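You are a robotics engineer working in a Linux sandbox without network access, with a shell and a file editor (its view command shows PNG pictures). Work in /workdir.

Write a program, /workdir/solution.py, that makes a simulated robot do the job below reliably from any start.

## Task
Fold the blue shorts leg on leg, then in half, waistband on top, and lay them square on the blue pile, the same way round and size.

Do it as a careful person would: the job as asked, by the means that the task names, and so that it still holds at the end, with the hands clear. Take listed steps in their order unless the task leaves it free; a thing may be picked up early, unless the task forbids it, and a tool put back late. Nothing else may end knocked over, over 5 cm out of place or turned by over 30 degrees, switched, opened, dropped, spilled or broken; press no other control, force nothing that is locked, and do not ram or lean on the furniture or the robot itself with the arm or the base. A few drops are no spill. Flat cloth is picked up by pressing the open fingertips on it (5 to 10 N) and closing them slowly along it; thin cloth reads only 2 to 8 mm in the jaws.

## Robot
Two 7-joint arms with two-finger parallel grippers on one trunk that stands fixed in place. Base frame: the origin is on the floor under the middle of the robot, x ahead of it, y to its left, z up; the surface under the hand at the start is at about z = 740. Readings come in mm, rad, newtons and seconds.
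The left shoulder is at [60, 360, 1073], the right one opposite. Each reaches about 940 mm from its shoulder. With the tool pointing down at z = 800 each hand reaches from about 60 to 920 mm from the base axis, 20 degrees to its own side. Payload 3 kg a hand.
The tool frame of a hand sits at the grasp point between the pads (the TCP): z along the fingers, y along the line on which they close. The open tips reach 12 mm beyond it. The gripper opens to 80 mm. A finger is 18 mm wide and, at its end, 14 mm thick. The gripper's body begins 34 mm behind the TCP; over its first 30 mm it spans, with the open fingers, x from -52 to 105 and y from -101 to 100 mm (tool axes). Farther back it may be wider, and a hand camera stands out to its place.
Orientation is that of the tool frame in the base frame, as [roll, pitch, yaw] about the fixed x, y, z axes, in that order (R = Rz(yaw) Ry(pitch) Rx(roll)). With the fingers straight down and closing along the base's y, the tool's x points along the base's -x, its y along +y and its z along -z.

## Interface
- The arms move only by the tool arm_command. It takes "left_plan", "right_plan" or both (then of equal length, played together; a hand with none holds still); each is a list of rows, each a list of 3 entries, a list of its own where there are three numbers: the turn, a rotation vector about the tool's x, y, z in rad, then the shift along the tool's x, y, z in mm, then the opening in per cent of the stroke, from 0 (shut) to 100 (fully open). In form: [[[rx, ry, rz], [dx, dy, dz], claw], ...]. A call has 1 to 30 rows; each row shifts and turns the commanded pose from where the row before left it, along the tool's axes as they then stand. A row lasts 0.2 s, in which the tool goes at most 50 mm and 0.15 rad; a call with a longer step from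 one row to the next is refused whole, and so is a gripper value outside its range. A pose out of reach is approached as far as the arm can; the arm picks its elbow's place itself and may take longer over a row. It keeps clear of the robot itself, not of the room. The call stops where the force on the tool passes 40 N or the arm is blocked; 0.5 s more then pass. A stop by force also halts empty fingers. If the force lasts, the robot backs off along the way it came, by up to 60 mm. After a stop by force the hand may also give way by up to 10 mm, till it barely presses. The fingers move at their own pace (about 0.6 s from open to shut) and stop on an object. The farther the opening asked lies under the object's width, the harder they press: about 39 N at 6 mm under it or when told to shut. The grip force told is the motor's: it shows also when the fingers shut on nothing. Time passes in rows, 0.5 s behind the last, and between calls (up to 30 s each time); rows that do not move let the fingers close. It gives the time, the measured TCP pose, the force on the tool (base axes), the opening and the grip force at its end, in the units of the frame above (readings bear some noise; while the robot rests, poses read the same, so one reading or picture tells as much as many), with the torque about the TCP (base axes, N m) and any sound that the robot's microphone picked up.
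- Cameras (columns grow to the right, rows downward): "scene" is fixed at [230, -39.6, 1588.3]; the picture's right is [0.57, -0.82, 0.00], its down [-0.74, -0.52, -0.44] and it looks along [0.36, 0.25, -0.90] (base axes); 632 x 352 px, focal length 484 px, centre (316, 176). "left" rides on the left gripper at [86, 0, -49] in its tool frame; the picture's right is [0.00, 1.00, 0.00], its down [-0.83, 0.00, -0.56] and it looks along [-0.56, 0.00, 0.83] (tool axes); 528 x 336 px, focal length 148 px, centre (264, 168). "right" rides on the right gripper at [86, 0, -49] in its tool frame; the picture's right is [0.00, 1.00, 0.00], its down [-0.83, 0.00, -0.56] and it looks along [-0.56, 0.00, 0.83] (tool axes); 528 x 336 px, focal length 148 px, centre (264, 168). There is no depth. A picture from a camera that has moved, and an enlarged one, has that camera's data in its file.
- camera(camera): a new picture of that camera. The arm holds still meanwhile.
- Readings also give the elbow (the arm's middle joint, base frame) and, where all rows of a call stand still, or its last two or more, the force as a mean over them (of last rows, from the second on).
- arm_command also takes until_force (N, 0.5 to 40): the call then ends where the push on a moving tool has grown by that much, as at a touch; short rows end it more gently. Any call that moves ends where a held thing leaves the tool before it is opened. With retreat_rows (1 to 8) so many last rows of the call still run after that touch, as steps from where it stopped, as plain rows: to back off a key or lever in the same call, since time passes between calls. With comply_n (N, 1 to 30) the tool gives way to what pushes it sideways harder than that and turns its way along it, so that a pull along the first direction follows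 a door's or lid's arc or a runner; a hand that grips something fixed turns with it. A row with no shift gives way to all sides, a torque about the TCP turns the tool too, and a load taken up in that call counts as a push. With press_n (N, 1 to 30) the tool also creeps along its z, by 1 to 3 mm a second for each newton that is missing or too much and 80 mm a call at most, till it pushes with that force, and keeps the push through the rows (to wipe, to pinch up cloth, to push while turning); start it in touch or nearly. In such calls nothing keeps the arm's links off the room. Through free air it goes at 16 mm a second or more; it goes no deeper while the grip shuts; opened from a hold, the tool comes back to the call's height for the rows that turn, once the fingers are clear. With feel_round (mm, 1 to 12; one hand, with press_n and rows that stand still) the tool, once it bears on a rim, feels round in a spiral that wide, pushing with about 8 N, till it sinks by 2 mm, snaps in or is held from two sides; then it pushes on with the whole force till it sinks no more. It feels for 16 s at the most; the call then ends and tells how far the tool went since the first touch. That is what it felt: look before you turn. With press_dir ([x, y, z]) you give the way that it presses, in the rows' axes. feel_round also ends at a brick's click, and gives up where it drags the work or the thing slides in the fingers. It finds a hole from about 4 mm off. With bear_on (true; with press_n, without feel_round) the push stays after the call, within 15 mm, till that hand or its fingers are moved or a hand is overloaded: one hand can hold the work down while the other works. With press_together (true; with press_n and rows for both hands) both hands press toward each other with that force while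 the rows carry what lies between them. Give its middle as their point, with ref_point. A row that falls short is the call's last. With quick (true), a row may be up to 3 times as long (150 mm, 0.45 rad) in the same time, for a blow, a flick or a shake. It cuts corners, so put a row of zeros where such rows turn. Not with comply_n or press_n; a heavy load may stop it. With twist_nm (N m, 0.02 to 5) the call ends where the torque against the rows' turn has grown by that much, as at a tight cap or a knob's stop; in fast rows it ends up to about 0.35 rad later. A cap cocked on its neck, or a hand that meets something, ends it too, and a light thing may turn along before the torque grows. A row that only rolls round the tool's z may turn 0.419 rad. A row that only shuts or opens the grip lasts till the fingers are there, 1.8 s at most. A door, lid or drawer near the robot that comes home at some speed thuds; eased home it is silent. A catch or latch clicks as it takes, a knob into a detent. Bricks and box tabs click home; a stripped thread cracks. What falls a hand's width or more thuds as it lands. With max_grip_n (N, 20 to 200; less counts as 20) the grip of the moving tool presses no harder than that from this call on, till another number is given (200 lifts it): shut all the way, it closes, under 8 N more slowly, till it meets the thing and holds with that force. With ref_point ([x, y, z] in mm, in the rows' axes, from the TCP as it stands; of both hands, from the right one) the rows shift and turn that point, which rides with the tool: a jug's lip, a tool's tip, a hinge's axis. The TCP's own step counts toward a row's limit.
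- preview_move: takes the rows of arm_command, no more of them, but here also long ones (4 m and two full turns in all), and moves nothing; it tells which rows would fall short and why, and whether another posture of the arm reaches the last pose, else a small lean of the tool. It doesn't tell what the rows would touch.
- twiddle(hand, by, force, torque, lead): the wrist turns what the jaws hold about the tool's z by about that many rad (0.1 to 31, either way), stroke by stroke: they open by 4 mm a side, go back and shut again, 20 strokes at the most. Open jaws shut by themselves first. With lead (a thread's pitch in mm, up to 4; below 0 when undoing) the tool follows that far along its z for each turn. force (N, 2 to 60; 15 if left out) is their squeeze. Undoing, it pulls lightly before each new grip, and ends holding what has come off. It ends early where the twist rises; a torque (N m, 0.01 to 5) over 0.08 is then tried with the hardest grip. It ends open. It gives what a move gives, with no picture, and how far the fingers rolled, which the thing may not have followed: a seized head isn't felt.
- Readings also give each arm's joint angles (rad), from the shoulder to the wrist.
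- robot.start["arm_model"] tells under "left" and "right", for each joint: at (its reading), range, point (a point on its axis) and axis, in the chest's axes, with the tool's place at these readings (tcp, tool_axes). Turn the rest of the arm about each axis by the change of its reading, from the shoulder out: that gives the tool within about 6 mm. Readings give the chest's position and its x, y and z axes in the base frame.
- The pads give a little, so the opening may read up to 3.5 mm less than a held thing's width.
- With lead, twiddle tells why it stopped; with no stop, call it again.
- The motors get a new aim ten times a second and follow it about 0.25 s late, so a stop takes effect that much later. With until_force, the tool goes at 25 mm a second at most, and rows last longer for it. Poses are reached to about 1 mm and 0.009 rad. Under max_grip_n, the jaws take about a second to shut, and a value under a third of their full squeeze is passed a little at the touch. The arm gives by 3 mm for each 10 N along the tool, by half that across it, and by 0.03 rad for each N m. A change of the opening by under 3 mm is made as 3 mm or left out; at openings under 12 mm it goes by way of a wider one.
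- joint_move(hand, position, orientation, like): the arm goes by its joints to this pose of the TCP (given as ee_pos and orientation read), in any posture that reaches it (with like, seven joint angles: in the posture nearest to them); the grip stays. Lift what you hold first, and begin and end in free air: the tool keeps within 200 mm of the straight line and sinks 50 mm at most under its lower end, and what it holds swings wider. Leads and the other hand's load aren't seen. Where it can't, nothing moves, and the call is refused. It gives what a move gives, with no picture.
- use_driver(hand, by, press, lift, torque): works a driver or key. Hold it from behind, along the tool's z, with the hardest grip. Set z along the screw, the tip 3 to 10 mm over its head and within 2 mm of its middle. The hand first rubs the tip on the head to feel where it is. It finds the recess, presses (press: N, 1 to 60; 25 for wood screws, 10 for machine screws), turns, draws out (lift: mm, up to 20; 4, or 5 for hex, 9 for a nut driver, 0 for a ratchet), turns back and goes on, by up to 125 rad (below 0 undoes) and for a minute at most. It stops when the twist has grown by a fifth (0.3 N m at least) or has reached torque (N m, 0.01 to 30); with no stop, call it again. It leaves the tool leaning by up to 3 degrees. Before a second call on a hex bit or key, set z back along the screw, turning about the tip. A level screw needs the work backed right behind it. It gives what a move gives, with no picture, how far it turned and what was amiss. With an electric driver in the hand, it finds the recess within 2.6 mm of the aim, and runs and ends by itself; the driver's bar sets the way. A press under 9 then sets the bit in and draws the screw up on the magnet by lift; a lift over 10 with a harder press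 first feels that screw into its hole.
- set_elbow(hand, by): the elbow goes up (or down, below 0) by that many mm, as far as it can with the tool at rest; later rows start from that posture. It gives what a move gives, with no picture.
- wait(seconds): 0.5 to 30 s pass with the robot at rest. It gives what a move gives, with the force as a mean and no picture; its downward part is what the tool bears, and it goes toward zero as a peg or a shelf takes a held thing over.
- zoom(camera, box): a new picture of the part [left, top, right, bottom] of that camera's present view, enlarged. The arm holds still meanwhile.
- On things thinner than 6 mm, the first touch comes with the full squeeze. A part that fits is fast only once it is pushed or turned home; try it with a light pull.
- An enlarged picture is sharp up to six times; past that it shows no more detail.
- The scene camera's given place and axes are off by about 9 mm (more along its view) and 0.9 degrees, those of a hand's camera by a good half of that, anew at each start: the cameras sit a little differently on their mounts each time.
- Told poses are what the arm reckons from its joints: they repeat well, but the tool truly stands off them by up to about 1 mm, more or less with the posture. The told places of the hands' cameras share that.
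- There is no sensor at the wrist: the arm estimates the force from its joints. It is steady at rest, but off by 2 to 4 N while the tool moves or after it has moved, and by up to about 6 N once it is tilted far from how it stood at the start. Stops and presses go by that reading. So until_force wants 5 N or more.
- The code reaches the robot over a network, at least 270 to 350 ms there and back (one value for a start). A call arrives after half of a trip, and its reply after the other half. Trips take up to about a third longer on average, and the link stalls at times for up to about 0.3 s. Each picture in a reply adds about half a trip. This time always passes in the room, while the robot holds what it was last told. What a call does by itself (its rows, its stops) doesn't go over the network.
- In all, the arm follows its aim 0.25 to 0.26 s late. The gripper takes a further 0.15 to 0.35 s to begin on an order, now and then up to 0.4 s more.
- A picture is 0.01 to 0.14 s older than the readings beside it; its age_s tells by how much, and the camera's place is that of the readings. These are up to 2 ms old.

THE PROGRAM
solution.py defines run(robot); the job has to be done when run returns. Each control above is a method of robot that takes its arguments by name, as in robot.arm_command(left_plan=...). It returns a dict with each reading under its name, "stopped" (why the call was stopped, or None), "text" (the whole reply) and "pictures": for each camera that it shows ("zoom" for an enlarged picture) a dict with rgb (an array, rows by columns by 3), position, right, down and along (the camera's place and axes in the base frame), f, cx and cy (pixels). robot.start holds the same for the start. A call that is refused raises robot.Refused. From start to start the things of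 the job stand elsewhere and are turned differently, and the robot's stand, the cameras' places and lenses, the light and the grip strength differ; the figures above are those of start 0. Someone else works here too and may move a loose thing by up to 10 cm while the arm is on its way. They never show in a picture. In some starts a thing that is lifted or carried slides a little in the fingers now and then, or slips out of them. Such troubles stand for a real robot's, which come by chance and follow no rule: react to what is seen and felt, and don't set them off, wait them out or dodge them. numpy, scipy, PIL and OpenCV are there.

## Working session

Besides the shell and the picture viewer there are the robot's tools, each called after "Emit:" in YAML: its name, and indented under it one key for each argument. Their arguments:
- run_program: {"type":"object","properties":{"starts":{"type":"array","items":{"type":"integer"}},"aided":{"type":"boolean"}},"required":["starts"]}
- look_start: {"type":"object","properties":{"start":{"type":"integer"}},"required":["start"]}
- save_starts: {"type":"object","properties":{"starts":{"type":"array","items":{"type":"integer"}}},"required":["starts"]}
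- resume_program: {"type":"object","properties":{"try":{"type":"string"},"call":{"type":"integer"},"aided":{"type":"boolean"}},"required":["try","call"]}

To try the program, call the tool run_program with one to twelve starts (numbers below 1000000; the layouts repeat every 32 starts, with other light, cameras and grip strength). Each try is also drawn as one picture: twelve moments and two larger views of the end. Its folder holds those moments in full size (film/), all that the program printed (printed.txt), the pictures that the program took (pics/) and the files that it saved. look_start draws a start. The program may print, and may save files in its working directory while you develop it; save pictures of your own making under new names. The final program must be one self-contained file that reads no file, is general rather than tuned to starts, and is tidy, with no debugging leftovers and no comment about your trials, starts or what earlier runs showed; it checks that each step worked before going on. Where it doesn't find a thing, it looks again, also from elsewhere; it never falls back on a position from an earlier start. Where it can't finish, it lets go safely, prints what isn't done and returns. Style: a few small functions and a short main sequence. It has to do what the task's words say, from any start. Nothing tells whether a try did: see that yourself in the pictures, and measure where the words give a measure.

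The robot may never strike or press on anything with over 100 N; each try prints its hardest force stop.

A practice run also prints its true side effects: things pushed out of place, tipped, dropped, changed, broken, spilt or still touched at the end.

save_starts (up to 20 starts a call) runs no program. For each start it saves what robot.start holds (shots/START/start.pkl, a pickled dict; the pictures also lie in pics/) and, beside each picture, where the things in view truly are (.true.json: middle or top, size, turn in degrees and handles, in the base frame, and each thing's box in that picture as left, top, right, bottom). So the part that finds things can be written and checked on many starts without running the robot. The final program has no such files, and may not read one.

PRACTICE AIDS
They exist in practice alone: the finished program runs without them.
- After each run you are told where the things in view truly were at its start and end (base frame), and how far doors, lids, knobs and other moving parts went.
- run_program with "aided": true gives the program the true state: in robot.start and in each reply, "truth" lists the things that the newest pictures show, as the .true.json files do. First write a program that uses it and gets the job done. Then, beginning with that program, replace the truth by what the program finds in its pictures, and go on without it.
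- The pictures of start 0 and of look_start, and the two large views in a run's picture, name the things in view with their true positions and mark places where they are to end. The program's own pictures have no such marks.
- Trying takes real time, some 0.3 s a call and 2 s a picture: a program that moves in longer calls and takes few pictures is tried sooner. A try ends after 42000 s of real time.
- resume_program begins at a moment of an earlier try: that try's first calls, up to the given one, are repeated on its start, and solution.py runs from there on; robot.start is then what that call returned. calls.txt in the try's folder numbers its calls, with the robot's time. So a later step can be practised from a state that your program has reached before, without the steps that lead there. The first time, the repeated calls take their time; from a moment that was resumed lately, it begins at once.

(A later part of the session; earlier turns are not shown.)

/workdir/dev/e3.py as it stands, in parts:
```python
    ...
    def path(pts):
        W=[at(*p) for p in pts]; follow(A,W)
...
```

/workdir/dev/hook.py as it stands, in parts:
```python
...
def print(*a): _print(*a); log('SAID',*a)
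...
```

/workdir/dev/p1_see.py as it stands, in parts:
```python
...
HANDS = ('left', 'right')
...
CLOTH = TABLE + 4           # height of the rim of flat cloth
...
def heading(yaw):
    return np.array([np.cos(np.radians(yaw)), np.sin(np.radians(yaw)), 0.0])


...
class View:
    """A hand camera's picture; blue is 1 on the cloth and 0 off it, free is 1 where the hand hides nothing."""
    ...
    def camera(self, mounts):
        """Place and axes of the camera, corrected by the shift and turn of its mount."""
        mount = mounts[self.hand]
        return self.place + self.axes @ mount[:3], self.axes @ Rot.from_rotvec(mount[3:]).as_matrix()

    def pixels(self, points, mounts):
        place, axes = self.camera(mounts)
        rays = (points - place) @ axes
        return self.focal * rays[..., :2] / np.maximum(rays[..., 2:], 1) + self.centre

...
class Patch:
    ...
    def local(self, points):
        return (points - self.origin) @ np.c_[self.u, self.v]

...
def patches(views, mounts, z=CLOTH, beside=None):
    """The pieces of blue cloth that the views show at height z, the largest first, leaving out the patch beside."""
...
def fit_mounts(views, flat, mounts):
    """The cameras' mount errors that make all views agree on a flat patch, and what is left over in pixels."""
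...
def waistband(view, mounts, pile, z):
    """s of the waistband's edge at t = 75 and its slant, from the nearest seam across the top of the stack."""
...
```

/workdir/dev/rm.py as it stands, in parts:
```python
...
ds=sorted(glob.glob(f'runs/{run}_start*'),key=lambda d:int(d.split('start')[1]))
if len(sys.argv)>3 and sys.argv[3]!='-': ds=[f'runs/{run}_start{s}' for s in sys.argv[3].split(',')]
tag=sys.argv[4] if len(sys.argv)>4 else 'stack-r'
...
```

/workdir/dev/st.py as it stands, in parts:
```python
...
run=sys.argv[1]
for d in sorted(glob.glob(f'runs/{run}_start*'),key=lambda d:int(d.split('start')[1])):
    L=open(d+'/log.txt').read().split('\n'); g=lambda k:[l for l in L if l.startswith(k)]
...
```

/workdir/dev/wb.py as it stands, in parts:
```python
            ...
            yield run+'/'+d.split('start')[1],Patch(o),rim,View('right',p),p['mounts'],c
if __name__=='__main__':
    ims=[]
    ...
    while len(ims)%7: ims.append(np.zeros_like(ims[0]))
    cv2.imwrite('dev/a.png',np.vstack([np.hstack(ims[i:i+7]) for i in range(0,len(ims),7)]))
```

```bash
cd /workdir; sed -n 296,326p solution.py; cat runs/024_start110/pics/107_right.json; echo; cut -c1-160 runs/024_start110/calls.txt | tail -60; ls runs/024_start110/film
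```

```text
    for x, y in ((520, 25), (600, 120), (480, -100)):
        views = arms.look(left=eye([x, y + 275], 420, 0, -28), right=eye([x, y - 275], 420, 0, -28))
        found = patches(views, arms.mounts)
        if len(found) < 2:
            continue
        shorts, pile = found[0].middle, found[1].middle
        views += arms.look(left=eye(shorts + [-20, 380, 0], 330, 30, -28), right=eye(shorts + [0, -190, 0], 360, 90, -34))
        views += arms.look(left=eye(shorts + [0, 150, 0], 330, -90, -34), right=eye(pile + [0, 50, 0], 400, 90, -34))
        views += look_across(arms, shorts)
        mounts, misfit = fit_mounts(views, found[0], arms.mounts)
        if misfit < 1.0:
            arms.mounts = mounts
            return found[:2]
    raise Failed('the shorts and the pile were not found')


def nearest(views, mounts, z, point, beside=None):
    return min(patches(views, mounts, z, beside), key=lambda patch: np.linalg.norm(patch.middle - point), default=None)


def find(arms, look, point, z, beside=None):
    """The cloth about point and the views of it; looks again until the views are centred on it."""
    for _ in range(3):
        views = look(arms, point)
        patch = nearest(views, arms.mounts, z, point, beside)
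        if patch and np.linalg.norm(patch.middle - point) < 40:
            return patch, views
        point = patch.middle if patch else point + [50, 50, 0]
    raise Failed('the cloth was not found again')


{"position": [636.9, -398.6, 1140.6], "right": [-1.0, 0.0045, -0.0003], "down": [0.0045, 1.0, 0.0091], "along": [0.0003, 0.0091, -1.0], "f": 148.0, "cx": 264.0, "cy": 168.0, "age_s": 0.091}
24 41.2 s arm_command
25 42.7 s arm_command
26 47.2 s arm_command
27 54.2 s arm_command
28 57.8 s arm_command
29 60.2 s arm_command
30 63.5 s arm_command
31 65.8 s arm_command
32 66.2 s camera
33 68.9 s arm_command
34 70.9 s arm_command
35 73.0 s arm_command
36 76.2 s arm_command
37 77.7 s arm_command
38 79.8 s arm_command
39 82.8 s arm_command
40 84.3 s arm_command
41 86.5 s arm_command
42 89.6 s arm_command
43 90.9 s arm_command
44 92.7 s arm_command
45 95.4 s arm_command
46 96.9 s arm_command
47 98.8 s arm_command
48 101.3 s arm_command
49 101.7 s camera
50 103.8 s arm_command
51 104.2 s camera
52 107.0 s arm_command
53 107.3 s camera
54 107.9 s camera
55 110.4 s arm_command
56 111.9 s arm_command
57 130.4 s arm_command
58 133.8 s arm_command
59 138.9 s arm_command
60 144.0 s arm_command
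61 146.7 s arm_command
62 147.8 s arm_command
63 150.0 s arm_command
64 153.4 s arm_command
65 155.8 s arm_command
66 156.2 s camera
67 160.2 s arm_command
68 161.5 s arm_command
69 165.8 s arm_command
70 168.3 s arm_command
71 176.0 s arm_command
72 177.3 s arm_command
73 181.4 s arm_command
74 181.8 s camera
75 185.8 s arm_command
76 187.1 s arm_command
77 196.2 s arm_command
78 198.4 s arm_command
79 200.9 s arm_command
80 202.2 s arm_command
81 206.2 s arm_command
82 206.6 s camera
83 209.4 s arm_command
00_0s.png
01_12s.png
02_31s.png
03_47s.png
04_66s.png
05_76s.png
06_95s.png
07_107s.png
08_147s.png
09_166s.png
10_196s.png
11_210s.png
```

View /workdir/runs/024_start110/film.png

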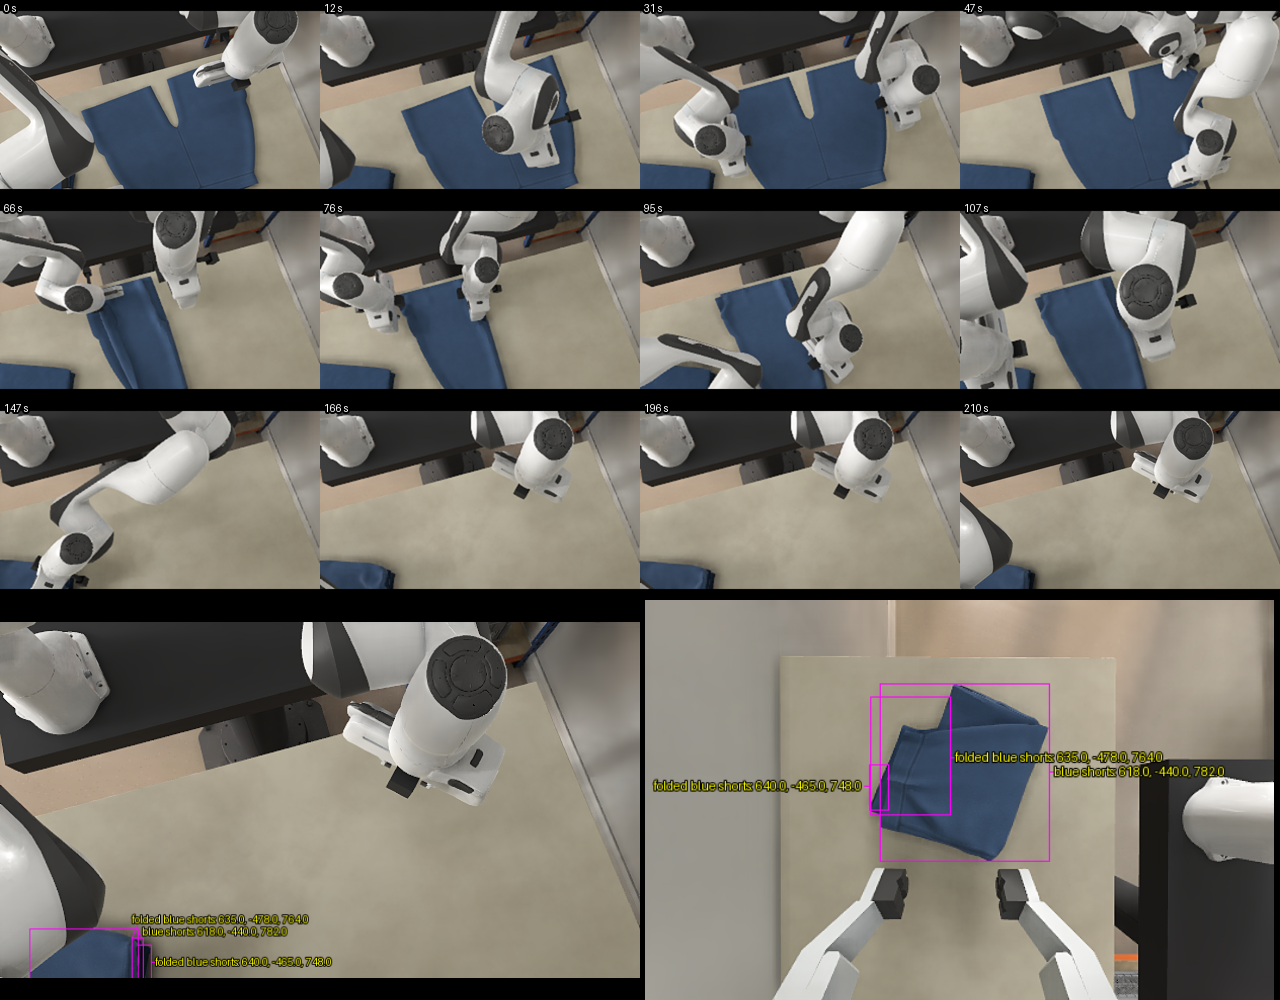

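```bash
cd /workdir; cat > dev/ev.py <<'E'
"""clean-run evaluator: ev.py RUN [cols] [starts] [all] -> dev/a.png, caches mounts/pile in the run folder"""
import sys,glob,cv2,json,os,pickle,numpy as np
from multiprocessing import Pool
sys.path.insert(0,'dev'); from p1_see import *
def view(f):
    p=json.load(open(f[:-4]+'.json')); p['rgb']=cv2.imread(f)[:,:,::-1].copy()
    v=View(f[:-4].split('_')[-1],p); v.raw=p['rgb']; v.name=os.path.basename(f); return v
def nearest(views,m,z,pt): return min(patches(views,m,z),key=lambda p:np.linalg.norm(p.middle-pt),default=None)
def load(d):
    fs=[f for f in sorted(glob.glob(d+'/pics/*.png')) if not os.path.basename(f).startswith('000')]
    c=d+'/ev.pkl'
    if os.path.exists(c): m,pile,rim,k=pickle.load(open(c,'rb'))
    else:
        V=[view(f) for f in fs]; m0=dict.fromkeys(HANDS,np.zeros(6))
        found=patches(V[:2],m0); m,mis=fit_mounts(V[:8],found[0],m0)
        k=next(i for i in range(8,len(V)-1) if V[i].hand=='right' and V[i+1].hand=='right' and V[i+1].place[2]<1030 and V[i].place[2]>1100)
        far=nearest([V[k]],m,CLOTH,found[1].middle); near=nearest([V[k+1]],m,CLOTH,far.middle)
        h=[v.camera(m)[0][2]-CLOTH for v in V[k:k+2]]
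        rim=CLOTH+np.clip((far.length-near.length)/(far.length/h[0]-near.length/h[1]),0,120)
        pile=nearest([V[k]],m,rim,far.middle); pickle.dump((m,pile,rim,k),open(c,'wb'))
    return m,pile,rim,k,fs
def tile(a):
    d,W,every=a; res=440/W; m,P,rim,k,fs=load(d); out=[]
    last=max(i for i,f in enumerate(fs) if f.endswith('left.png'))+2
    for f in (fs[last:] if every else fs[-1:]):
        V=view(f); ps=P.yaw+0.9; c=P.middle+2*P.u-5*P.v; u,v=heading(ps),heading(ps+90)
        S,T=np.meshgrid(np.arange(185,-185,-res),np.arange(220,-220,-res)[:W],indexing='ij')
        q=V.pixels(np.array([c[0],c[1],785])+S[...,None]*u+T[...,None]*v,m).astype(np.float32)
        im=cv2.remap(V.raw,q,None,cv2.INTER_CUBIC)[:,:,::-1].copy(); im=np.clip(255*(im/255.)**0.75,0,255).astype(np.uint8)
        cv2.rectangle(im,(int((220-158.5)/res),int((185-139)/res)),(int((220+158.5)/res),int((185+139)/res)),(0,255,255),1)
        cv2.putText(im,d.split('start')[1],(4,16),0,0.55,(0,0,255),2); out.append(im)
        st=nearest([V],m,rim+8,P.middle); a_=P.local(st.outline)
        try: e,sl=waistband(V,m,P,rim+25)
        except Exception: e,sl=0,0
        print(d.split('start')[1],V.name,'rim %.0f L %.0f W %.0f'%(rim,P.length,P.width),'edge %.0f slant %.0f'%(e,sl),'outline s %.0f..%.0f t %.0f..%.0f'%(a_[:,0].min(),a_[:,0].max(),a_[:,1].min(),a_[:,1].max()),flush=True)
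    return out
if __name__=='__main__':
    run=sys.argv[1]; cols=int(sys.argv[2]) if len(sys.argv)>2 else 4
    ds=sorted(glob.glob(f'runs/{run}_start*'),key=lambda d:int(d.split('start')[1]))
    if len(sys.argv)>3 and sys.argv[3]!='-': ds=[f'runs/{run}_start{s}' for s in sys.argv[3].split(',')]
    ims=sum(Pool(4).map(tile,[(d,1680//cols,len(sys.argv)>4) for d in ds]),[])
    while len(ims)%cols: ims.append(np.zeros_like(ims[0]))
    cv2.imwrite('dev/a.png',np.vstack([np.hstack(ims[i:i+cols]) for i in range(0,len(ims),cols)]))
E
time python3 dev/ev.py 024 4 - all
```

```text
96 086_right.png rim 765 L 268 W 301 edge 270 slant 2 outline s -2..276 t -172..159
98 087_right.png rim 765 L 268 W 301 edge 266 slant 0 outline s -14..274 t -168..153
106 087_right.png rim 765 L 269 W 302 edge 271 slant 2 outline s -4..279 t -163..169
110 087_right.png rim 764 L 270 W 305 edge 237 slant 8 outline s -22..269 t -154..179
110 097_right.png rim 764 L 270 W 305 edge 251 slant 7 outline s -17..269 t -154..174
110 107_right.png rim 764 L 270 W 305 edge 251 slant 7 outline s -15..269 t -154..174
111 087_right.png rim 761 L 272 W 307 edge 278 slant -3 outline s -8..293 t -166..160
117 086_right.png rim 762 L 270 W 305 edge 276 slant -3 outline s -10..288 t -167..157
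112 087_right.png rim 764 L 268 W 301 edge 265 slant 4 outline s -4..276 t -166..162
121 086_right.png rim 767 L 267 W 300 edge 265 slant -2 outline s -13..274 t -164..156
124 090_right.png rim 761 L 272 W 305 edge 267 slant 4 outline s -10..281 t -167..164
125 092_right.png rim 767 L 267 W 301 edge 266 slant 5 outline s -2..274 t -161..160
127 090_right.png rim 764 L 268 W 302 edge 277 slant -2 outline s -4..289 t -163..155
131 086_right.png rim 764 L 269 W 304 edge 202 slant 4 outline s -43..268 t -153..172
131 096_right.png rim 764 L 269 W 304 edge 266 slant 6 outline s -5..278 t -153..155
real	0m25.504s
user	0m47.065s
sys	0m1.906s
```

View /workdir/dev/a.png

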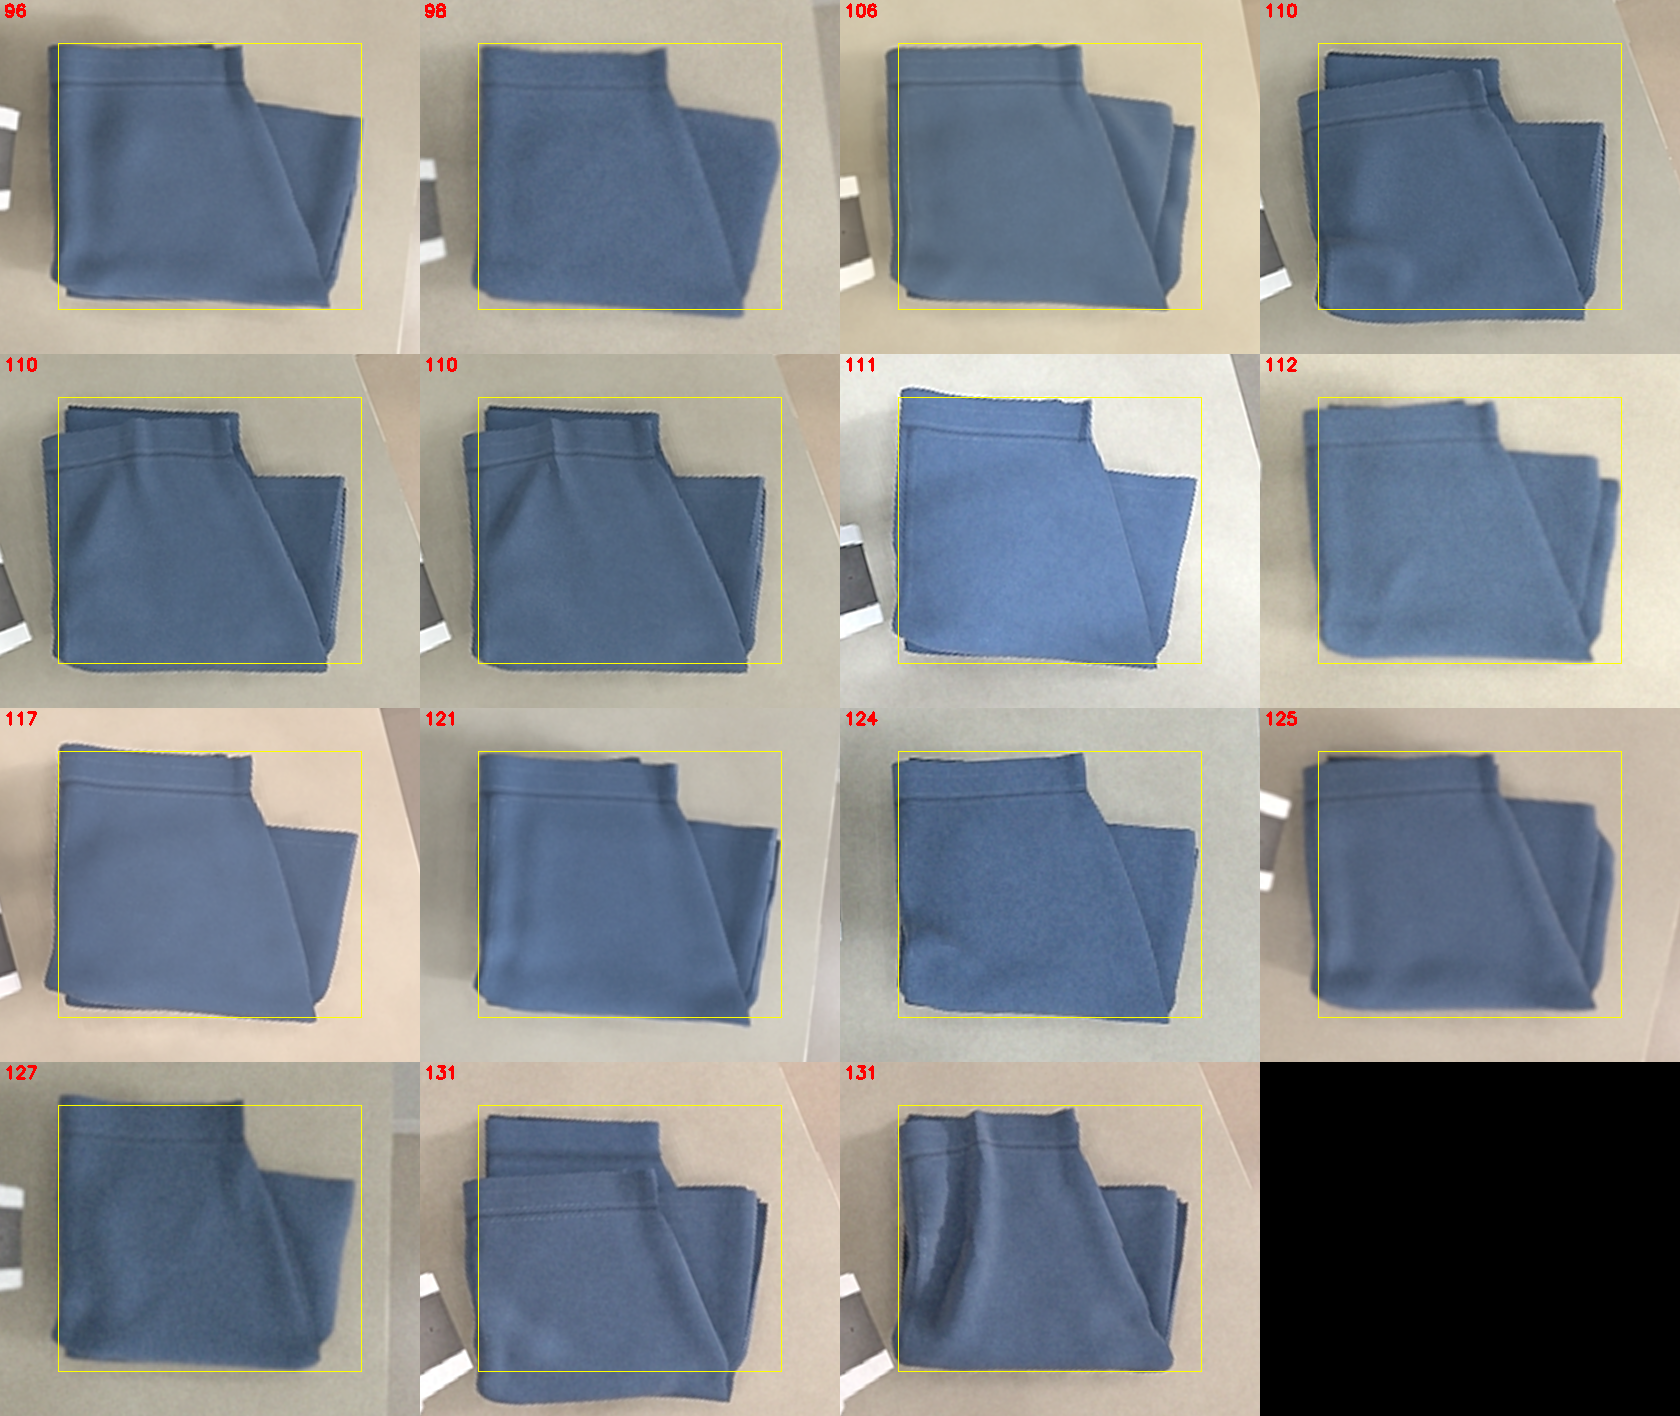

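```bash
cd /workdir; cat > dev/t24.py <<'E'
import numpy as np
D={96:((525,-464,-83),(570,-597),(604,-620),(669,-454),(664,-481),(641,-290)),98:((496,-472,-97),(514,-607),(531,-637),(622,-518),(623,-522),(650,-334)),106:((506,-449,-101),(532,-610),(556,-594),(647,-470),(634,-506),(669,-316)),110:((635,-478,-110),(631,-627),(640,-627),(749,-510),(735,-536),(786,-362)),111:((591,-346,-106),(601,-504),(601,-507),(724,-401),(710,-424),(771,-250)),112:((522,-339,-88),(576,-487),(602,-476),(665,-331),(657,-360),(642,-167)),117:((546,-412,-105),(560,-546),(558,-574),(678,-469),(665,-487),(724,-304)),121:((603,-481,-84),(670,-631),(678,-628),(741,-480),(732,-516),(722,-324)),124:((661,-451,-93),(691,-616),(710,-613),(796,-473),(797,-492),(796,-299)),125:((587,-466,-77),(652,-585),(697,-582),(722,-427),(725,-460),(673,-275)),127:((612,-398,-89),(656,-497),(676,-556),(760,-424),(754,-426),(756,-239)),131:((664,-465,-114),(646,-607),(658,-608),(762,-521),(779,-540),(834,-374))}
for k,v in D.items():
    x,y,a=v[0]; a=np.radians(a+90); u=np.array([np.cos(a),np.sin(a)]); w=np.array([-u[1],u[0]])
    print(k,k%32,' '.join('(%4.0f,%4.0f)'%((np.array(p)-[x,y])@u,(np.array(p)-[x,y])@w) for p in v[1:]))
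E
python3 dev/t24.py; cat dev/old/p3_job_022.py | sed -n '/def draw_waistband/,/def withdraw/p'; cat dev/v0.py; cat dev/mk.sh; ls dev
```

```text
96 0 (  28,-137) (  59,-164) ( 144,  -8) ( 136, -34) ( 136, 159)
98 2 (  34,-132) (  55,-160) ( 131, -30) ( 132, -34) ( 136, 156)
106 10 (  56,-153) (  77,-133) ( 142,   6) ( 137, -32) ( 135, 162)
110 14 (  47,-141) (  56,-138) ( 118,   9) ( 114, -20) ( 102, 161)
111 15 (  53,-149) (  54,-152) ( 143, -16) ( 136, -42) ( 147, 142)
112 16 (  49,-150) (  75,-140) ( 143,   3) ( 134, -26) ( 126, 168)
117 21 (  48,-126) (  54,-153) ( 142, -21) ( 134, -42) ( 144, 150)
121 25 (  51,-156) (  59,-154) ( 137, -13) ( 125, -48) ( 135, 144)
124 28 (  39,-163) (  57,-159) ( 136, -15) ( 138, -34) ( 127, 159)
125 29 (  37,-131) (  81,-138) ( 140,   8) ( 136, -25) ( 127, 167)
127 31 (  42,-100) (  61,-159) ( 148, -29) ( 141, -30) ( 147, 156)
131 3 (  41,-137) (  53,-133) ( 112, -11) ( 136, -22) ( 118, 152)
def draw_waistband(arms, pile, rim, edge, slant):
    """Pinches the waistband, which lies short or slanted, and draws it to the pile's far edge."""
    tilt, turn, turned = np.tan(np.radians(slant)), tool(pile.yaw + slant), tool(pile.yaw - slant / 2)
    place = pile.at(edge - 18 - 15 * tilt, 90 + 60 * tilt, rim - TABLE + 16)
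    arms.go(right=(place + 70 * UP, turn, 56))
    arms.pinch({'right': (place, turn, 56)}, {'right': 0}, 9, 9)
    start = arms.pose('right')[0]
    end = start + 1.05 * (pile.length + 2 - edge + 25 * tilt) * pile.u - 270 * tilt * pile.v
    arms.follow([{'right': pose} for pose in [(start + 14 * UP, turn, 0), (end + 14 * UP, turned, 0), (end + 5 * UP, turned, 0)]], 12)
    arms.follow([{'right': (end + 5 * UP, turned, opening)} for opening in range(8, 72, 8)])
    arms.rise(80, right=64)


def check_stack(arms, pile, rim):
    """Brings the waistband to the pile's far edge if need be, and checks that nothing stands out over the pile's edges."""
    arms.go(exact=False, left=(np.array([450, 200, 1000.0]), tool(-45), 0))
    for last in (False, False, True):
        stack, (view,) = find(arms, look_at_pile, pile.middle, rim + 8)
        edge, slant = waistband(view, arms.mounts, pile, rim + 25)
        short = pile.length - edge + 1.3 * max(slant, 0)
        log('BAND', edge, slant)
        if last or short < 14:
            break
        draw_waistband(arms, pile, rim, edge, slant)
    before, after = pile.local(pile.outline), pile.local(stack.outline)
    over = max(short, *(after.max(0) - before.max(0)), *(before.min(0) - after.min(0)))
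    if over > 26:
        raise Failed(f'the shorts do not lie square on the pile (out by {over:.0f} mm)')


def withdraw(arms):

#!/bin/bash
cd /workdir; cat dev/p1_see.py dev/p2_arms.py dev/p3_job.py > dev/main.py
if [ "$1" = final ]; then cp dev/main.py solution.py; exit; fi
cat dev/main.py dev/hook.py $1 > solution.py
python3 - >> solution.py <<'P'
import pickle,os
print('KEYS=',{int(s):list(pickle.load(open(f'/workdir/shots/{s}/start.pkl','rb'))['left_ee_pos']) for s in os.listdir('/workdir/shots')})
P
_r.py
a.png
b.png
d3.py
e1.py
e2.py
e3.py
e4.py
e5.py
e6.py
e7.py
e8.py
ev.py
fake.py
fake2.py
fw.py
hook.py
ik.py
lib.py
ls.sh
m0.png
m1.png
m2.png
m3.png
main.py
mk.sh
mkres.py
mont.py
ol.py
old
om.py
p1_see.py
p2_arms.py
p3_job.py
pm.py
r4.py
rm.py
see.py
st.py
summ.py
t1.py
t2.py
t24.py
t3.py
t4.py
t5.py
t6.py
v0.py
v1.py
v13.py
v15.py
v16.py
v17.py
v19.py
v2.py
v22.py
v23.py
vm.py
wb.py
wb2.py
```

```bash
cd /workdir; cat dev/hook.py; cat dev/st.py; cat dev/v23.py; ls runs | cut -c1-3 | sort | uniq -c | tr '\n' ' '; python3 dev/st.py 023; cut -c1-260 runs/023_start18/log.txt | head -70
```

```text
# ================= development wrapper
import pickle, time, zlib, traceback
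def log(*a):
    s=' '.join(str(np.round(x,1).tolist()) if isinstance(x,(np.ndarray,float,np.floating)) else str(x) for x in a)
    with open('log.txt','a') as f: f.write(s+'\n')
def ri(x): return np.round(np.array(x,float)).astype(int).tolist()
DEV={'stage':'start','n':0,'truth':None,'calls':0}
class Spy:
    def __init__(s,r): s.r=r; s.start=r.start; s.Refused=r.Refused
    def __getattr__(s,k): return getattr(s.r,k)
    def arm_command(s,**k):
        L=s.r.arm_command(**k); DEV['calls']+=1
        log('   ',DEV['calls'],DEV['stage'],{a:b for a,b in k.items() if not a.endswith('plan')} or '',*[f"| {ri(L[h+'_ee_pos'])} F{ri(L[h+'_wrist_force'])} w{L[h+'_grip_width']}" for h in HANDS],('STOP '+L['stopped'][:90]) if L['stopped'] else '')
        with open('joints.txt','a') as f: f.write(f"{DEV['calls']} {DEV['stage']} "+' '.join(str(np.round(L[h+'_joint angles'],2).tolist())+str(ri(L[h+'_elbow'])) for h in HANDS)+' '+L['text'][:L['text'].find('clock')][:300].replace('\n',' ')+'\n')
        return L
    def camera(s,camera,tag=None):
        r=s.r.camera(camera=camera); p=dict(r['pictures'][camera]); DEV['n']+=1; DEV['calls']+=1
        name=f"v{DEV['n']:02d}_{tag or DEV['stage']+'-'+camera[0]}"; p['hand']=camera; p['mounts']=DEV['arms'].mounts
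        cv2.imwrite(name+'.png',p['rgb'][:,:,::-1]); pickle.dump(p,open(name+'.pkl','wb'))
        for t in r.get('truth',[]):
            if t['name']=='blue shorts': DEV['truth']=t
            if t['name'].startswith('folded') and t['centre'][2]>756: DEV['pile']=t
        return r
def _wrap(name,after=None):
    f=globals()[name]
    def g(*a,**k):
        old=DEV['stage']; DEV['stage']=name.split('_')[-1] if name.startswith(('measure','check')) else name.split('_')[0]
        if name=='fold_onto_pile': DEV['stage']='carry'
        if old=='stack': DEV['stage']='stack'
        try: r=f(*a,**k)
        finally: DEV['stage']=old
        if after: after(r,*a)
        return r
    globals()[name]=g
def _p(p): return f'o{ri(p.origin[:2])} yaw {p.yaw} size {ri([p.length,p.width])}'
def _corners(p):
    T=DEV['truth']
    if not T: return ''
    C=np.array(T['own_corners']+[T['neck']],float); return ri(np.c_[p.local(C),C[:,2]]),T['top_z']
def _pile(r,*a):
    P=DEV.get('pile'); log('PILE',_p(r[0]),'rim',r[1],(ri(r[0].local(np.array(P['centre']))-[r[0].length/2,0]),P['yaw']+90,P['centre']) if P else '')
    DEV['piles']=DEV.get('piles',[])+[r]; pickle.dump([(p.outline,z) for p,z in DEV['piles']],open('piles.pkl','wb'))
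    if len(DEV['piles'])>1:
        p=DEV['piles'][0][0]; b,c=p.local(p.outline),p.local(r[0].outline)
        log('OVER far,left',ri(c.max(0)-b.max(0)),'near,right',ri(b.min(0)-c.min(0)),_corners(p))
_wrap('survey',lambda r,A:log('SURVEY',_p(r[0]),_p(r[1]),ri(A.mounts['left'][:3]),ri(A.mounts['right'][:3])))
_wrap('square_shorts',lambda r,*a:(DEV.update(flat=r),log('SQUARE',_p(r),_corners(r))))
def _folded(r,A,S):
    if globals().get('PEEK'):
        DEV['stage']='raw'; A.look(right=eye(S.middle-[0,200,0],400,90,-6),left=(S.at(330,260,200),tool(-90),0)) if 0 else (A.go(left=(S.at(330,260,200),tool(-90),0)),A.look(right=eye(S.middle-[0,200,0],400,90,-6))); DEV['stage']='start'
    log('FOLDED',time.time()-DEV['t0'],_corners(S))
_wrap('fold_leg_on_leg',_folded); _wrap('smooth')
_wrap('check_strip',lambda r,*a:log('STRIP',_p(r),_corners(DEV['flat']),ri([r.sides(20),r.sides(212),r.sides(252),r.sides(r.length-20)])))
_wrap('fold_onto_pile',lambda r,*a:log('LAID',time.time()-DEV['t0']))
_wrap('check_stack'); _wrap('measure_pile',_pile)
_wrap('plan_laying',lambda r,P,rim:log('PLAN',round(r[0][1]-P.yaw+2),r[2],ri(P.local(r[1][0])),ri(P.local(r[0][0]))))
_wrap('waistband',lambda r,*a:log('BAND',*r))
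_find=find
def find(A,look,pt,z,*b):
    r=_find(A,look,pt,z,*b)
    if DEV['stage']=='stack': _pile((r[0],z))
    return r
_held=check_held
def check_held(A):
    _held(A)
    if DEV['stage']=='carry' and globals().get('PEEK'):
        DEV['hang']=DEV.get('hang',0)+1; A.robot.camera('left',f"hang{DEV['hang']}")
        l,r=A.pose('left')[0],A.pose('right')[0]; v=(l-r)*[1,1,0]; v/=np.linalg.norm(v); T=DEV['truth']
        if T: log('HANG',DEV['hang'],ri((np.array(T['own_corners']+[T['neck']])-l)@np.c_[np.cross(v,UP),v,UP]))
_pinch=Arms.pinch
def _pinch2(s,goal,*a): _pinch(s,goal,*a); log('PINCH',{h:s.width(h) for h in goal})
Arms.pinch=_pinch2
_init=Arms.__init__
def _init2(s,r): _init(s,r); DEV['arms']=s
Arms.__init__=_init2
def key(start): return min(KEYS,key=lambda s:np.linalg.norm(np.array(KEYS[s])-start['left_ee_pos'])) if 'KEYS' in globals() else None
_run=run; _print=print
def print(*a): _print(*a); log('SAID',*a)
def run(robot):
    DEV['t0']=time.time(); k=key(robot.start); log('KEY',k)
    v=variant(k) if 'variant' in globals() else {}
    globals().update(v); log('VARIANT',v)
    try: _run(Spy(robot))
    except Exception: log('ERROR',traceback.format_exc()); raise
    log('END',time.time()-DEV['t0'],DEV['arms'].state['clock'])
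"""summary: st.py RUN"""
import sys,glob,re,ast,numpy as np
run=sys.argv[1]
for d in sorted(glob.glob(f'runs/{run}_start*'),key=lambda d:int(d.split('start')[1])):
    L=open(d+'/log.txt').read().split('\n'); g=lambda k:[l for l in L if l.startswith(k)]
    C=lambda l:np.array(ast.literal_eval(re.search(r'\[\[[-\d, \[\]]*?\]\]',l)[0]))
    V=ast.literal_eval(g('VARIANT')[0][8:]); V.pop('PEEK',0)
    o=[d.split('start')[1],' '.join(f'{k[:6]}={v}' if not isinstance(v,list) else k[:6] for k,v in V.items()),'|']
    W=[re.findall(r'w([\d.]+)',l) for l in L if re.match(r' +\d+ fold',l)]
    i=max(i for i,l in enumerate([l for l in L if re.match(r' +\d+ fold',l)]) if 'press_n' in l); o+=['hem',W[i][1],W[i+2][1] if len(W)>i+2 else '',f'n{(i-3)//4+1}','lag',*[l[4:] for l in g('LAG')]]
    try:
        c=C(g('STRIP')[0]); o+=['dH',(c[0]-c[1])[:2].tolist(),'dW',(c[3]-c[2]).tolist(),'W',re.search(r'yaw (\S+) size \[\d+, (\d+)',g('STRIP')[0]).groups()]
        o+=[l[5:] for l in g('PLAN')]
        o+=[l[5:].replace('.0','') for l in g('BAND')]
        for l in g('OVER')[:1]+g('OVER')[1:][-1:]: c=C(l); o+=['END',c[:2,:2].tolist(),c[2,:2].tolist(),c[4].tolist(),'top',l.split(',')[-1].strip(' ).0')]
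    except Exception as e: pass
    o+=[l[:60] for l in g('SAID Not')]
    print(re.sub(r"[']",'',' '.join(map(str,o))).replace(', ',','))
IDS=[1,4,5,7,8,11,12,18,23,24,27,17]
S3=[(55,-55,148,12),(212,-25,135,20),(415,-25,135,20)]
S4=[(55,-55,148,12),(140,-45,148,12),(255,-25,135,20),(415,-25,135,20)]
def variant(s):
    k=IDS.index(s)
    if k%2: globals()['STROKES']=S4
    return dict(N=4 if k%2 else 3,SLIDE_N=[8,8,5,8][k%4],BRUSH_TURN=10 if k%2 else 5)
      1 002       1 004       1 005       2 006       4 007       1 008       1 009      12 010      12 011      12 012      12 014      12 015      12 016      12 017       1 018      12 019       1 020       1 021      12 022      12 023      12 024 1 N=3 SLIDE_=8 BRUSH_=5 | hem 4.2 4.6 n1 lag 10.3 dH [32,-22] dW [6,-3,20] W (-1.0,323) 24 0 [61,113] [305,217] 281 -2 END [[180,-167],[193,-177]] [281,-34] [282,133,796] top 812
4 N=4 SLIDE_=8 BRUSH_=10 | hem 5.8 5.1 n1 lag 4.6 dH [3,8] dW [-5,0,21] W (-2.5,320) 0 0 [47,116] [312,111] 273 1 END [[190,-165],[203,-179]] [287,-35] [275,149,793] top 806
5 N=3 SLIDE_=5 BRUSH_=5 | hem 6.7 3.6 n1 lag 8.0 dH [21,-19] dW [-2,-8,18] W (-1.0,319) 14 0 [56,114] [314,173] 271 0 END [[190,-168],[198,-168]] [278,-20] [272,142,794] top 812
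7 N=4 SLIDE_=8 BRUSH_=10 | hem 6.8 3.9 n1 lag 8.6 dH [15,-24] dW [-3,-11,18] W (-1.25,325) 22 0 [59,113] [307,208] 272 1 END [[194,-170],[199,-175]] [277,-18] [272,139,792] top 816
8 N=3 SLIDE_=8 BRUSH_=5 | hem 4.5 4.5 n1 lag 12.0 dH [21,-22] dW [7,-1,16] W (-1.0,325) 0 0 [45,113] [310,108] 267 2 END [[181,-175],[207,-170]] [270,-36] [268,145,791] top 816
11 N=4 SLIDE_=8 BRUSH_=10 | hem 4.2 4.2 n1 lag 8.3 dH [13,-11] dW [-3,-6,21] W (-1.0,314) 16 0 [56,114] [312,182] 281 -4 END [[190,-158],[193,-164]] [280,-36] [286,129,793] top 821
12 N=3 SLIDE_=5 BRUSH_=5 | hem 4.2 4.2 n1 lag 8.0 dH [19,-12] dW [-3,-8,21] W (0.75,303) 24 0 [60,113] [304,217] 293 -11 276 -2 END [[192,-152],[196,-157]] [276,-66] [301,103,792] top 813 END [[192,-152],[196,-157]] [280,-58] [279,132,783] top 812
17 N=4 SLIDE_=8 BRUSH_=10 | hem 4.0 3.6 n1 lag 4.6 dH [28,-24] dW [-1,-11,16] W (0.25,327) 36 16 [45,119] [258,269] 245 3 269 2 END [[178,-164],[197,-149]] [250,-13] [243,153,792] top 807 END [[178,-164],[197,-149]] [262,-17] [264,144,793] top 807
18 N=4 SLIDE_=8 BRUSH_=10 | hem 5.0 3.2 n1 lag 8.2 dH [8,-10] dW [-4,-9,19] W (-1.75,316) 0 0 [47,115] [312,111] 271 -2 END [[178,-151],[202,-163]] [282,-29] [275,142,796] top 809
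23 N=3 SLIDE_=8 BRUSH_=5 | hem 4.3 4.3 n1 lag 6.0 dH [13,-2] dW [-1,6,22] W (-1.25,312) 20 0 [58,110] [308,196] 278 -2 END [[185,-165],[186,-184]] [278,-38] [280,138,792] top 818 SAID Not done: the shorts do not lie square on the pile (out
24 N=4 SLIDE_=8 BRUSH_=10 | hem 5.2 4.3 n1 lag 11.1 dH [16,-12] dW [2,-7,18] W (-2.0,317) 18 0 [58,114] [311,192] 277 -3 END [[180,-168],[188,-179]] [268,-44] [280,132,790] top 81 SAID Not done: the shorts do not lie square on the pile (out
27 N=3 SLIDE_=5 BRUSH_=5 | hem 5.5 4.6 n1 lag 8.0 dH [11,-9] dW [-1,-4,22] W (-1.25,312) 2 0 [50,117] [315,121] 278 -4 END [[183,-145],[202,-156]] [283,-30] [284,141,794] top 809
KEY 18
VARIANT {'N': 4, 'SLIDE_N': 8, 'BRUSH_TURN': 10}
    1 survey  | [573, 299, 1075] F[0, -1, -1] w0.0 | [572, -250, 1076] F[1, 0, 2] w0.0 
    4 survey  | [610, 478, 985] F[0, -1, 1] w0.0 | [586, -76, 1011] F[1, 0, 1] w0.0 
    7 survey  | [586, 178, 980] F[0, 1, 0] w0.0 | [523, -381, 1051] F[1, 1, 1] w0.0 
    10 survey  | [585, 235, 1081] F[0, 1, 0] w0.0 | [586, -94, 1081] F[1, -1, 2] w0.0 
SURVEY o[346, 71] yaw 0.0 size [478, 630] o[386, -519] yaw 17.75 size [288, 324] [-4, 0, -2] [-2, 0, 1]
    13 square  | [585, 235, 1082] F[0, 0, 0] w0.0 | [584, -93, 1081] F[0, 0, 3] w0.0 
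    16 square  | [566, 324, 812] F[0, 1, 0] w48.3 | [564, -188, 812] F[1, 1, 1] w48.3 
    17 square  | [565, 324, 761] F[1, -1, 0] w48.3 | [564, -186, 761] F[1, 1, 4] w48.3 
    18 square {'press_n': 8} | [514, 365, 755] F[2, -6, 9] w48.3 | [513, -160, 755] F[5, 4, 7] w48.2 
    19 square  | [513, 366, 822] F[1, 0, 1] w48.3 | [512, -161, 822] F[1, -1, 2] w48.3 
    20 square  | [527, 266, 1081] F[1, 0, 0] w0.0 | [527, -63, 1082] F[1, 1, 0] w0.0 
SQUARE o[296, 96] yaw 0.0 size [470, 632] ([[-3, 319, 743], [3, -318, 744], [474, -196, 745], [474, 199, 750], [474, 3, 742]], 757.0)
    23 fold  | [689, 335, 885] F[0, 1, 1] w40.0 | [415, 15, 902] F[1, 1, 1] w33.9 
    24 fold  | [748, 274, 825] F[2, 1, 2] w40.0 | [326, 382, 826] F[0, 1, 1] w49.9 
    25 fold  | [744, 276, 765] F[1, -1, 2] w40.0 | [325, 380, 766] F[1, 0, 2] w49.9 
    26 fold {'press_n': 9} | [751, 259, 758] F[0, 2, 10] w7.7 | [342, 366, 756] F[0, 4, 11] w5.0 
PINCH {'left': 7.7, 'right': 5.0}
    27 fold  | [750, 80, 907] F[0, 1, 2] w7.4 | [342, 72, 1008] F[3, 2, -1] w3.2 
    28 fold  | [749, -70, 768] F[-3, 0, 4] w7.4 | [332, -144, 771] F[5, 2, 3] w3.2 
    29 fold  | [720, -70, 847] F[0, 1, 2] w40.3 | [331, -144, 771] F[2, 1, 2] w3.2 
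    30 fold  | [626, 196, 951] F[0, 0, 0] w0.0 | [331, -144, 771] F[2, 0, 2] w3.2 
    31 fold  | [406, 123, 1014] F[1, -1, 0] w0.0 | [331, -144, 771] F[2, 1, 1] w3.2 
LAG 8.2
    33 fold  | [406, 123, 1014] F[0, 0, 0] w0.0 | [331, -156, 851] F[1, 1, 0] w40.2 
    34 fold  | [406, 123, 1014] F[0, 1, 0] w0.0 | [356, -104, 872] F[2, 0, 2] w0.0 
FOLDED 1416.6 ([[7, -223, 759], [-6, -311, 743], [472, -197, 745], [463, -177, 774], [473, -13, 760]], 784.0)
    35 smooth  | [369, 41, 803] F[0, 0, 0] w40.0 | [358, -106, 807] F[1, 1, 3] w63.8 
    36 smooth  | [370, 41, 760] F[0, 0, 1] w39.8 | [351, -224, 808] F[2, 2, -1] w63.8 
    37 smooth  | [370, 42, 805] F[0, 1, 1] w40.0 | [351, -223, 853] F[0, 2, 0] w63.8 
    38 smooth  | [390, 49, 803] F[2, 0, 0] w40.0 | [417, -96, 806] F[1, -1, 2] w63.8 
    39 smooth  | [390, 51, 759] F[0, 0, 1] w40.0 | [437, -213, 808] F[2, 0, 1] w63.8 
    40 smooth  | [390, 52, 805] F[0, 1, 0] w40.0 | [437, -213, 852] F[1, 0, 1] w63.8 
    41 smooth  | [493, 70, 802] F[1, -1, 1] w40.0 | [524, -60, 808] F[0, 0, 1] w63.8 
    42 smooth  | [495, 70, 761] F[0, 1, 4] w39.8 | [553, -182, 806] F[1, 0, 2] w63.8 
    43 smooth  | [497, 72, 805] F[0, 0, 0] w40.0 | [553, -183, 850] F[1, 2, 1] w63.8 
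    44 smooth  | [633, 70, 802] F[1, 0, 0] w40.0 | [686, -54, 808] F[0, 2, 2] w63.8 
    45 smooth  | [634, 71, 760] F[0, 0, 3] w39.8 | [714, -124, 806] F[2, 0, 0] w63.8 
    46 smooth  | [635, 72, 805] F[0, 0, 1] w40.0 | [714, -123, 852] F[1, 0, 0] w63.8 
    47 smooth  | [635, 72, 925] F[1, 0, 0] w0.0 | [714, -123, 972] F[1, 2, 1] w0.0 
    48 pile  | [635, 72, 924] F[1, -1, 2] w0.0 | [522, -356, 1050] F[2, 0, 0] w0.0 
    50 pile  | [635, 72, 924] F[1, -1, 1] w0.0 | [520, -348, 910] F[1, 0, 2] w0.0 
PILE o[393, -504] yaw 18.25 size [267, 301] rim 768.0 ([2, -5], 19.0, [524.0, -467.0, 764.0])
    52 strip  | [531, 103, 1082] F[1, -1, 1] w0.0 | [532, -226, 1081] F[2, 1, 0] w0.0 
STRIP o[298, -58] yaw -1.75 size [463, 316] ([[3, -317, 755], [-5, -307, 742], [469, -195, 742], [465, -204, 761], [473, -15, 762]], 766.0) [[-158, 125], [-114, 153], [-105, 154], [-31, 156]]
PLAN 0 0 [47, 115] [312, 111]
    55 carry  | [510, 57, 827] F[0, -1, 0] w80.0 | [494, -161, 826] F[4, 0, 1] w79.5 
    56 carry  | [511, 60, 768] F[1, -1, 0] w80.0 | [494, -161, 769] F[1, 0, 1] w79.5 
    57 carry {'press_n': 10} | [512, 55, 759] F[2, -2, 11] w8.5 | [496, -160, 758] F[1, 0, 12] w9.1 
PINCH {'left': 8.5, 'right': 9.1}
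    58 carry  | [513, 56, 1054] F[0, -1, -1] w8.2 | [495, -162, 1055] F[2, 2, -1] w7.4 
    59 carry  | [656, -302, 1069] F[1, -1, 0] w7.8 | [715, -513, 1067] F[0, 3, -1] w7.2 
    60 carry  | [403, -380, 812] F[2, 0, 1] w7.8 | [463, -590, 808] F[2, 2, 1] w7.2 
    61 carry  | [347, -396, 839] F[2, -1, 1] w47.8 | [399, -609, 847] F[1, 2, 0] w48.3 
    62 carry  | [347, -396, 839] F[2, 0, 1] w47.8 | [400, -609, 848] F[1, 2, 1] w48.3 
    63 carry  | [347, -396, 840] F[1, 0, 1] w47.8 | [400, -609, 877] F[2, 1, 2] w48.3 
LAID 3024.9
    64 stack  | [450, 200, 1001] F[1, 0, 1] w0.0 | [400, -609, 877] F[1, 1, 2] w48.3 
    65 stack  | [450, 200, 1002] F[0, -1, 2] w0.0 | [521, -343, 1049] F[1, 1, 1] w0.0 
PILE o[395, -511] yaw 16.0 size [273, 314] rim 776.0 ([0, 6], 19.0, [524.0, -467.0, 764.0])
OVER far,left [8, -1] near,right [4, 21] ([[178, -151, 773], [202, -163, 790], [282, -29, 773], [270, -49, 790], [275, 142, 796]], 809.0)
BAND 271.0 -2.0
SAID The shorts are folded and lie on the pile.
    67 start  | [450, 200, 1002] F[0, -1, 1] w48.3 | [521, -344, 1049] F[2, 1, 2] w47.8 
END 3044.7 150.2
```

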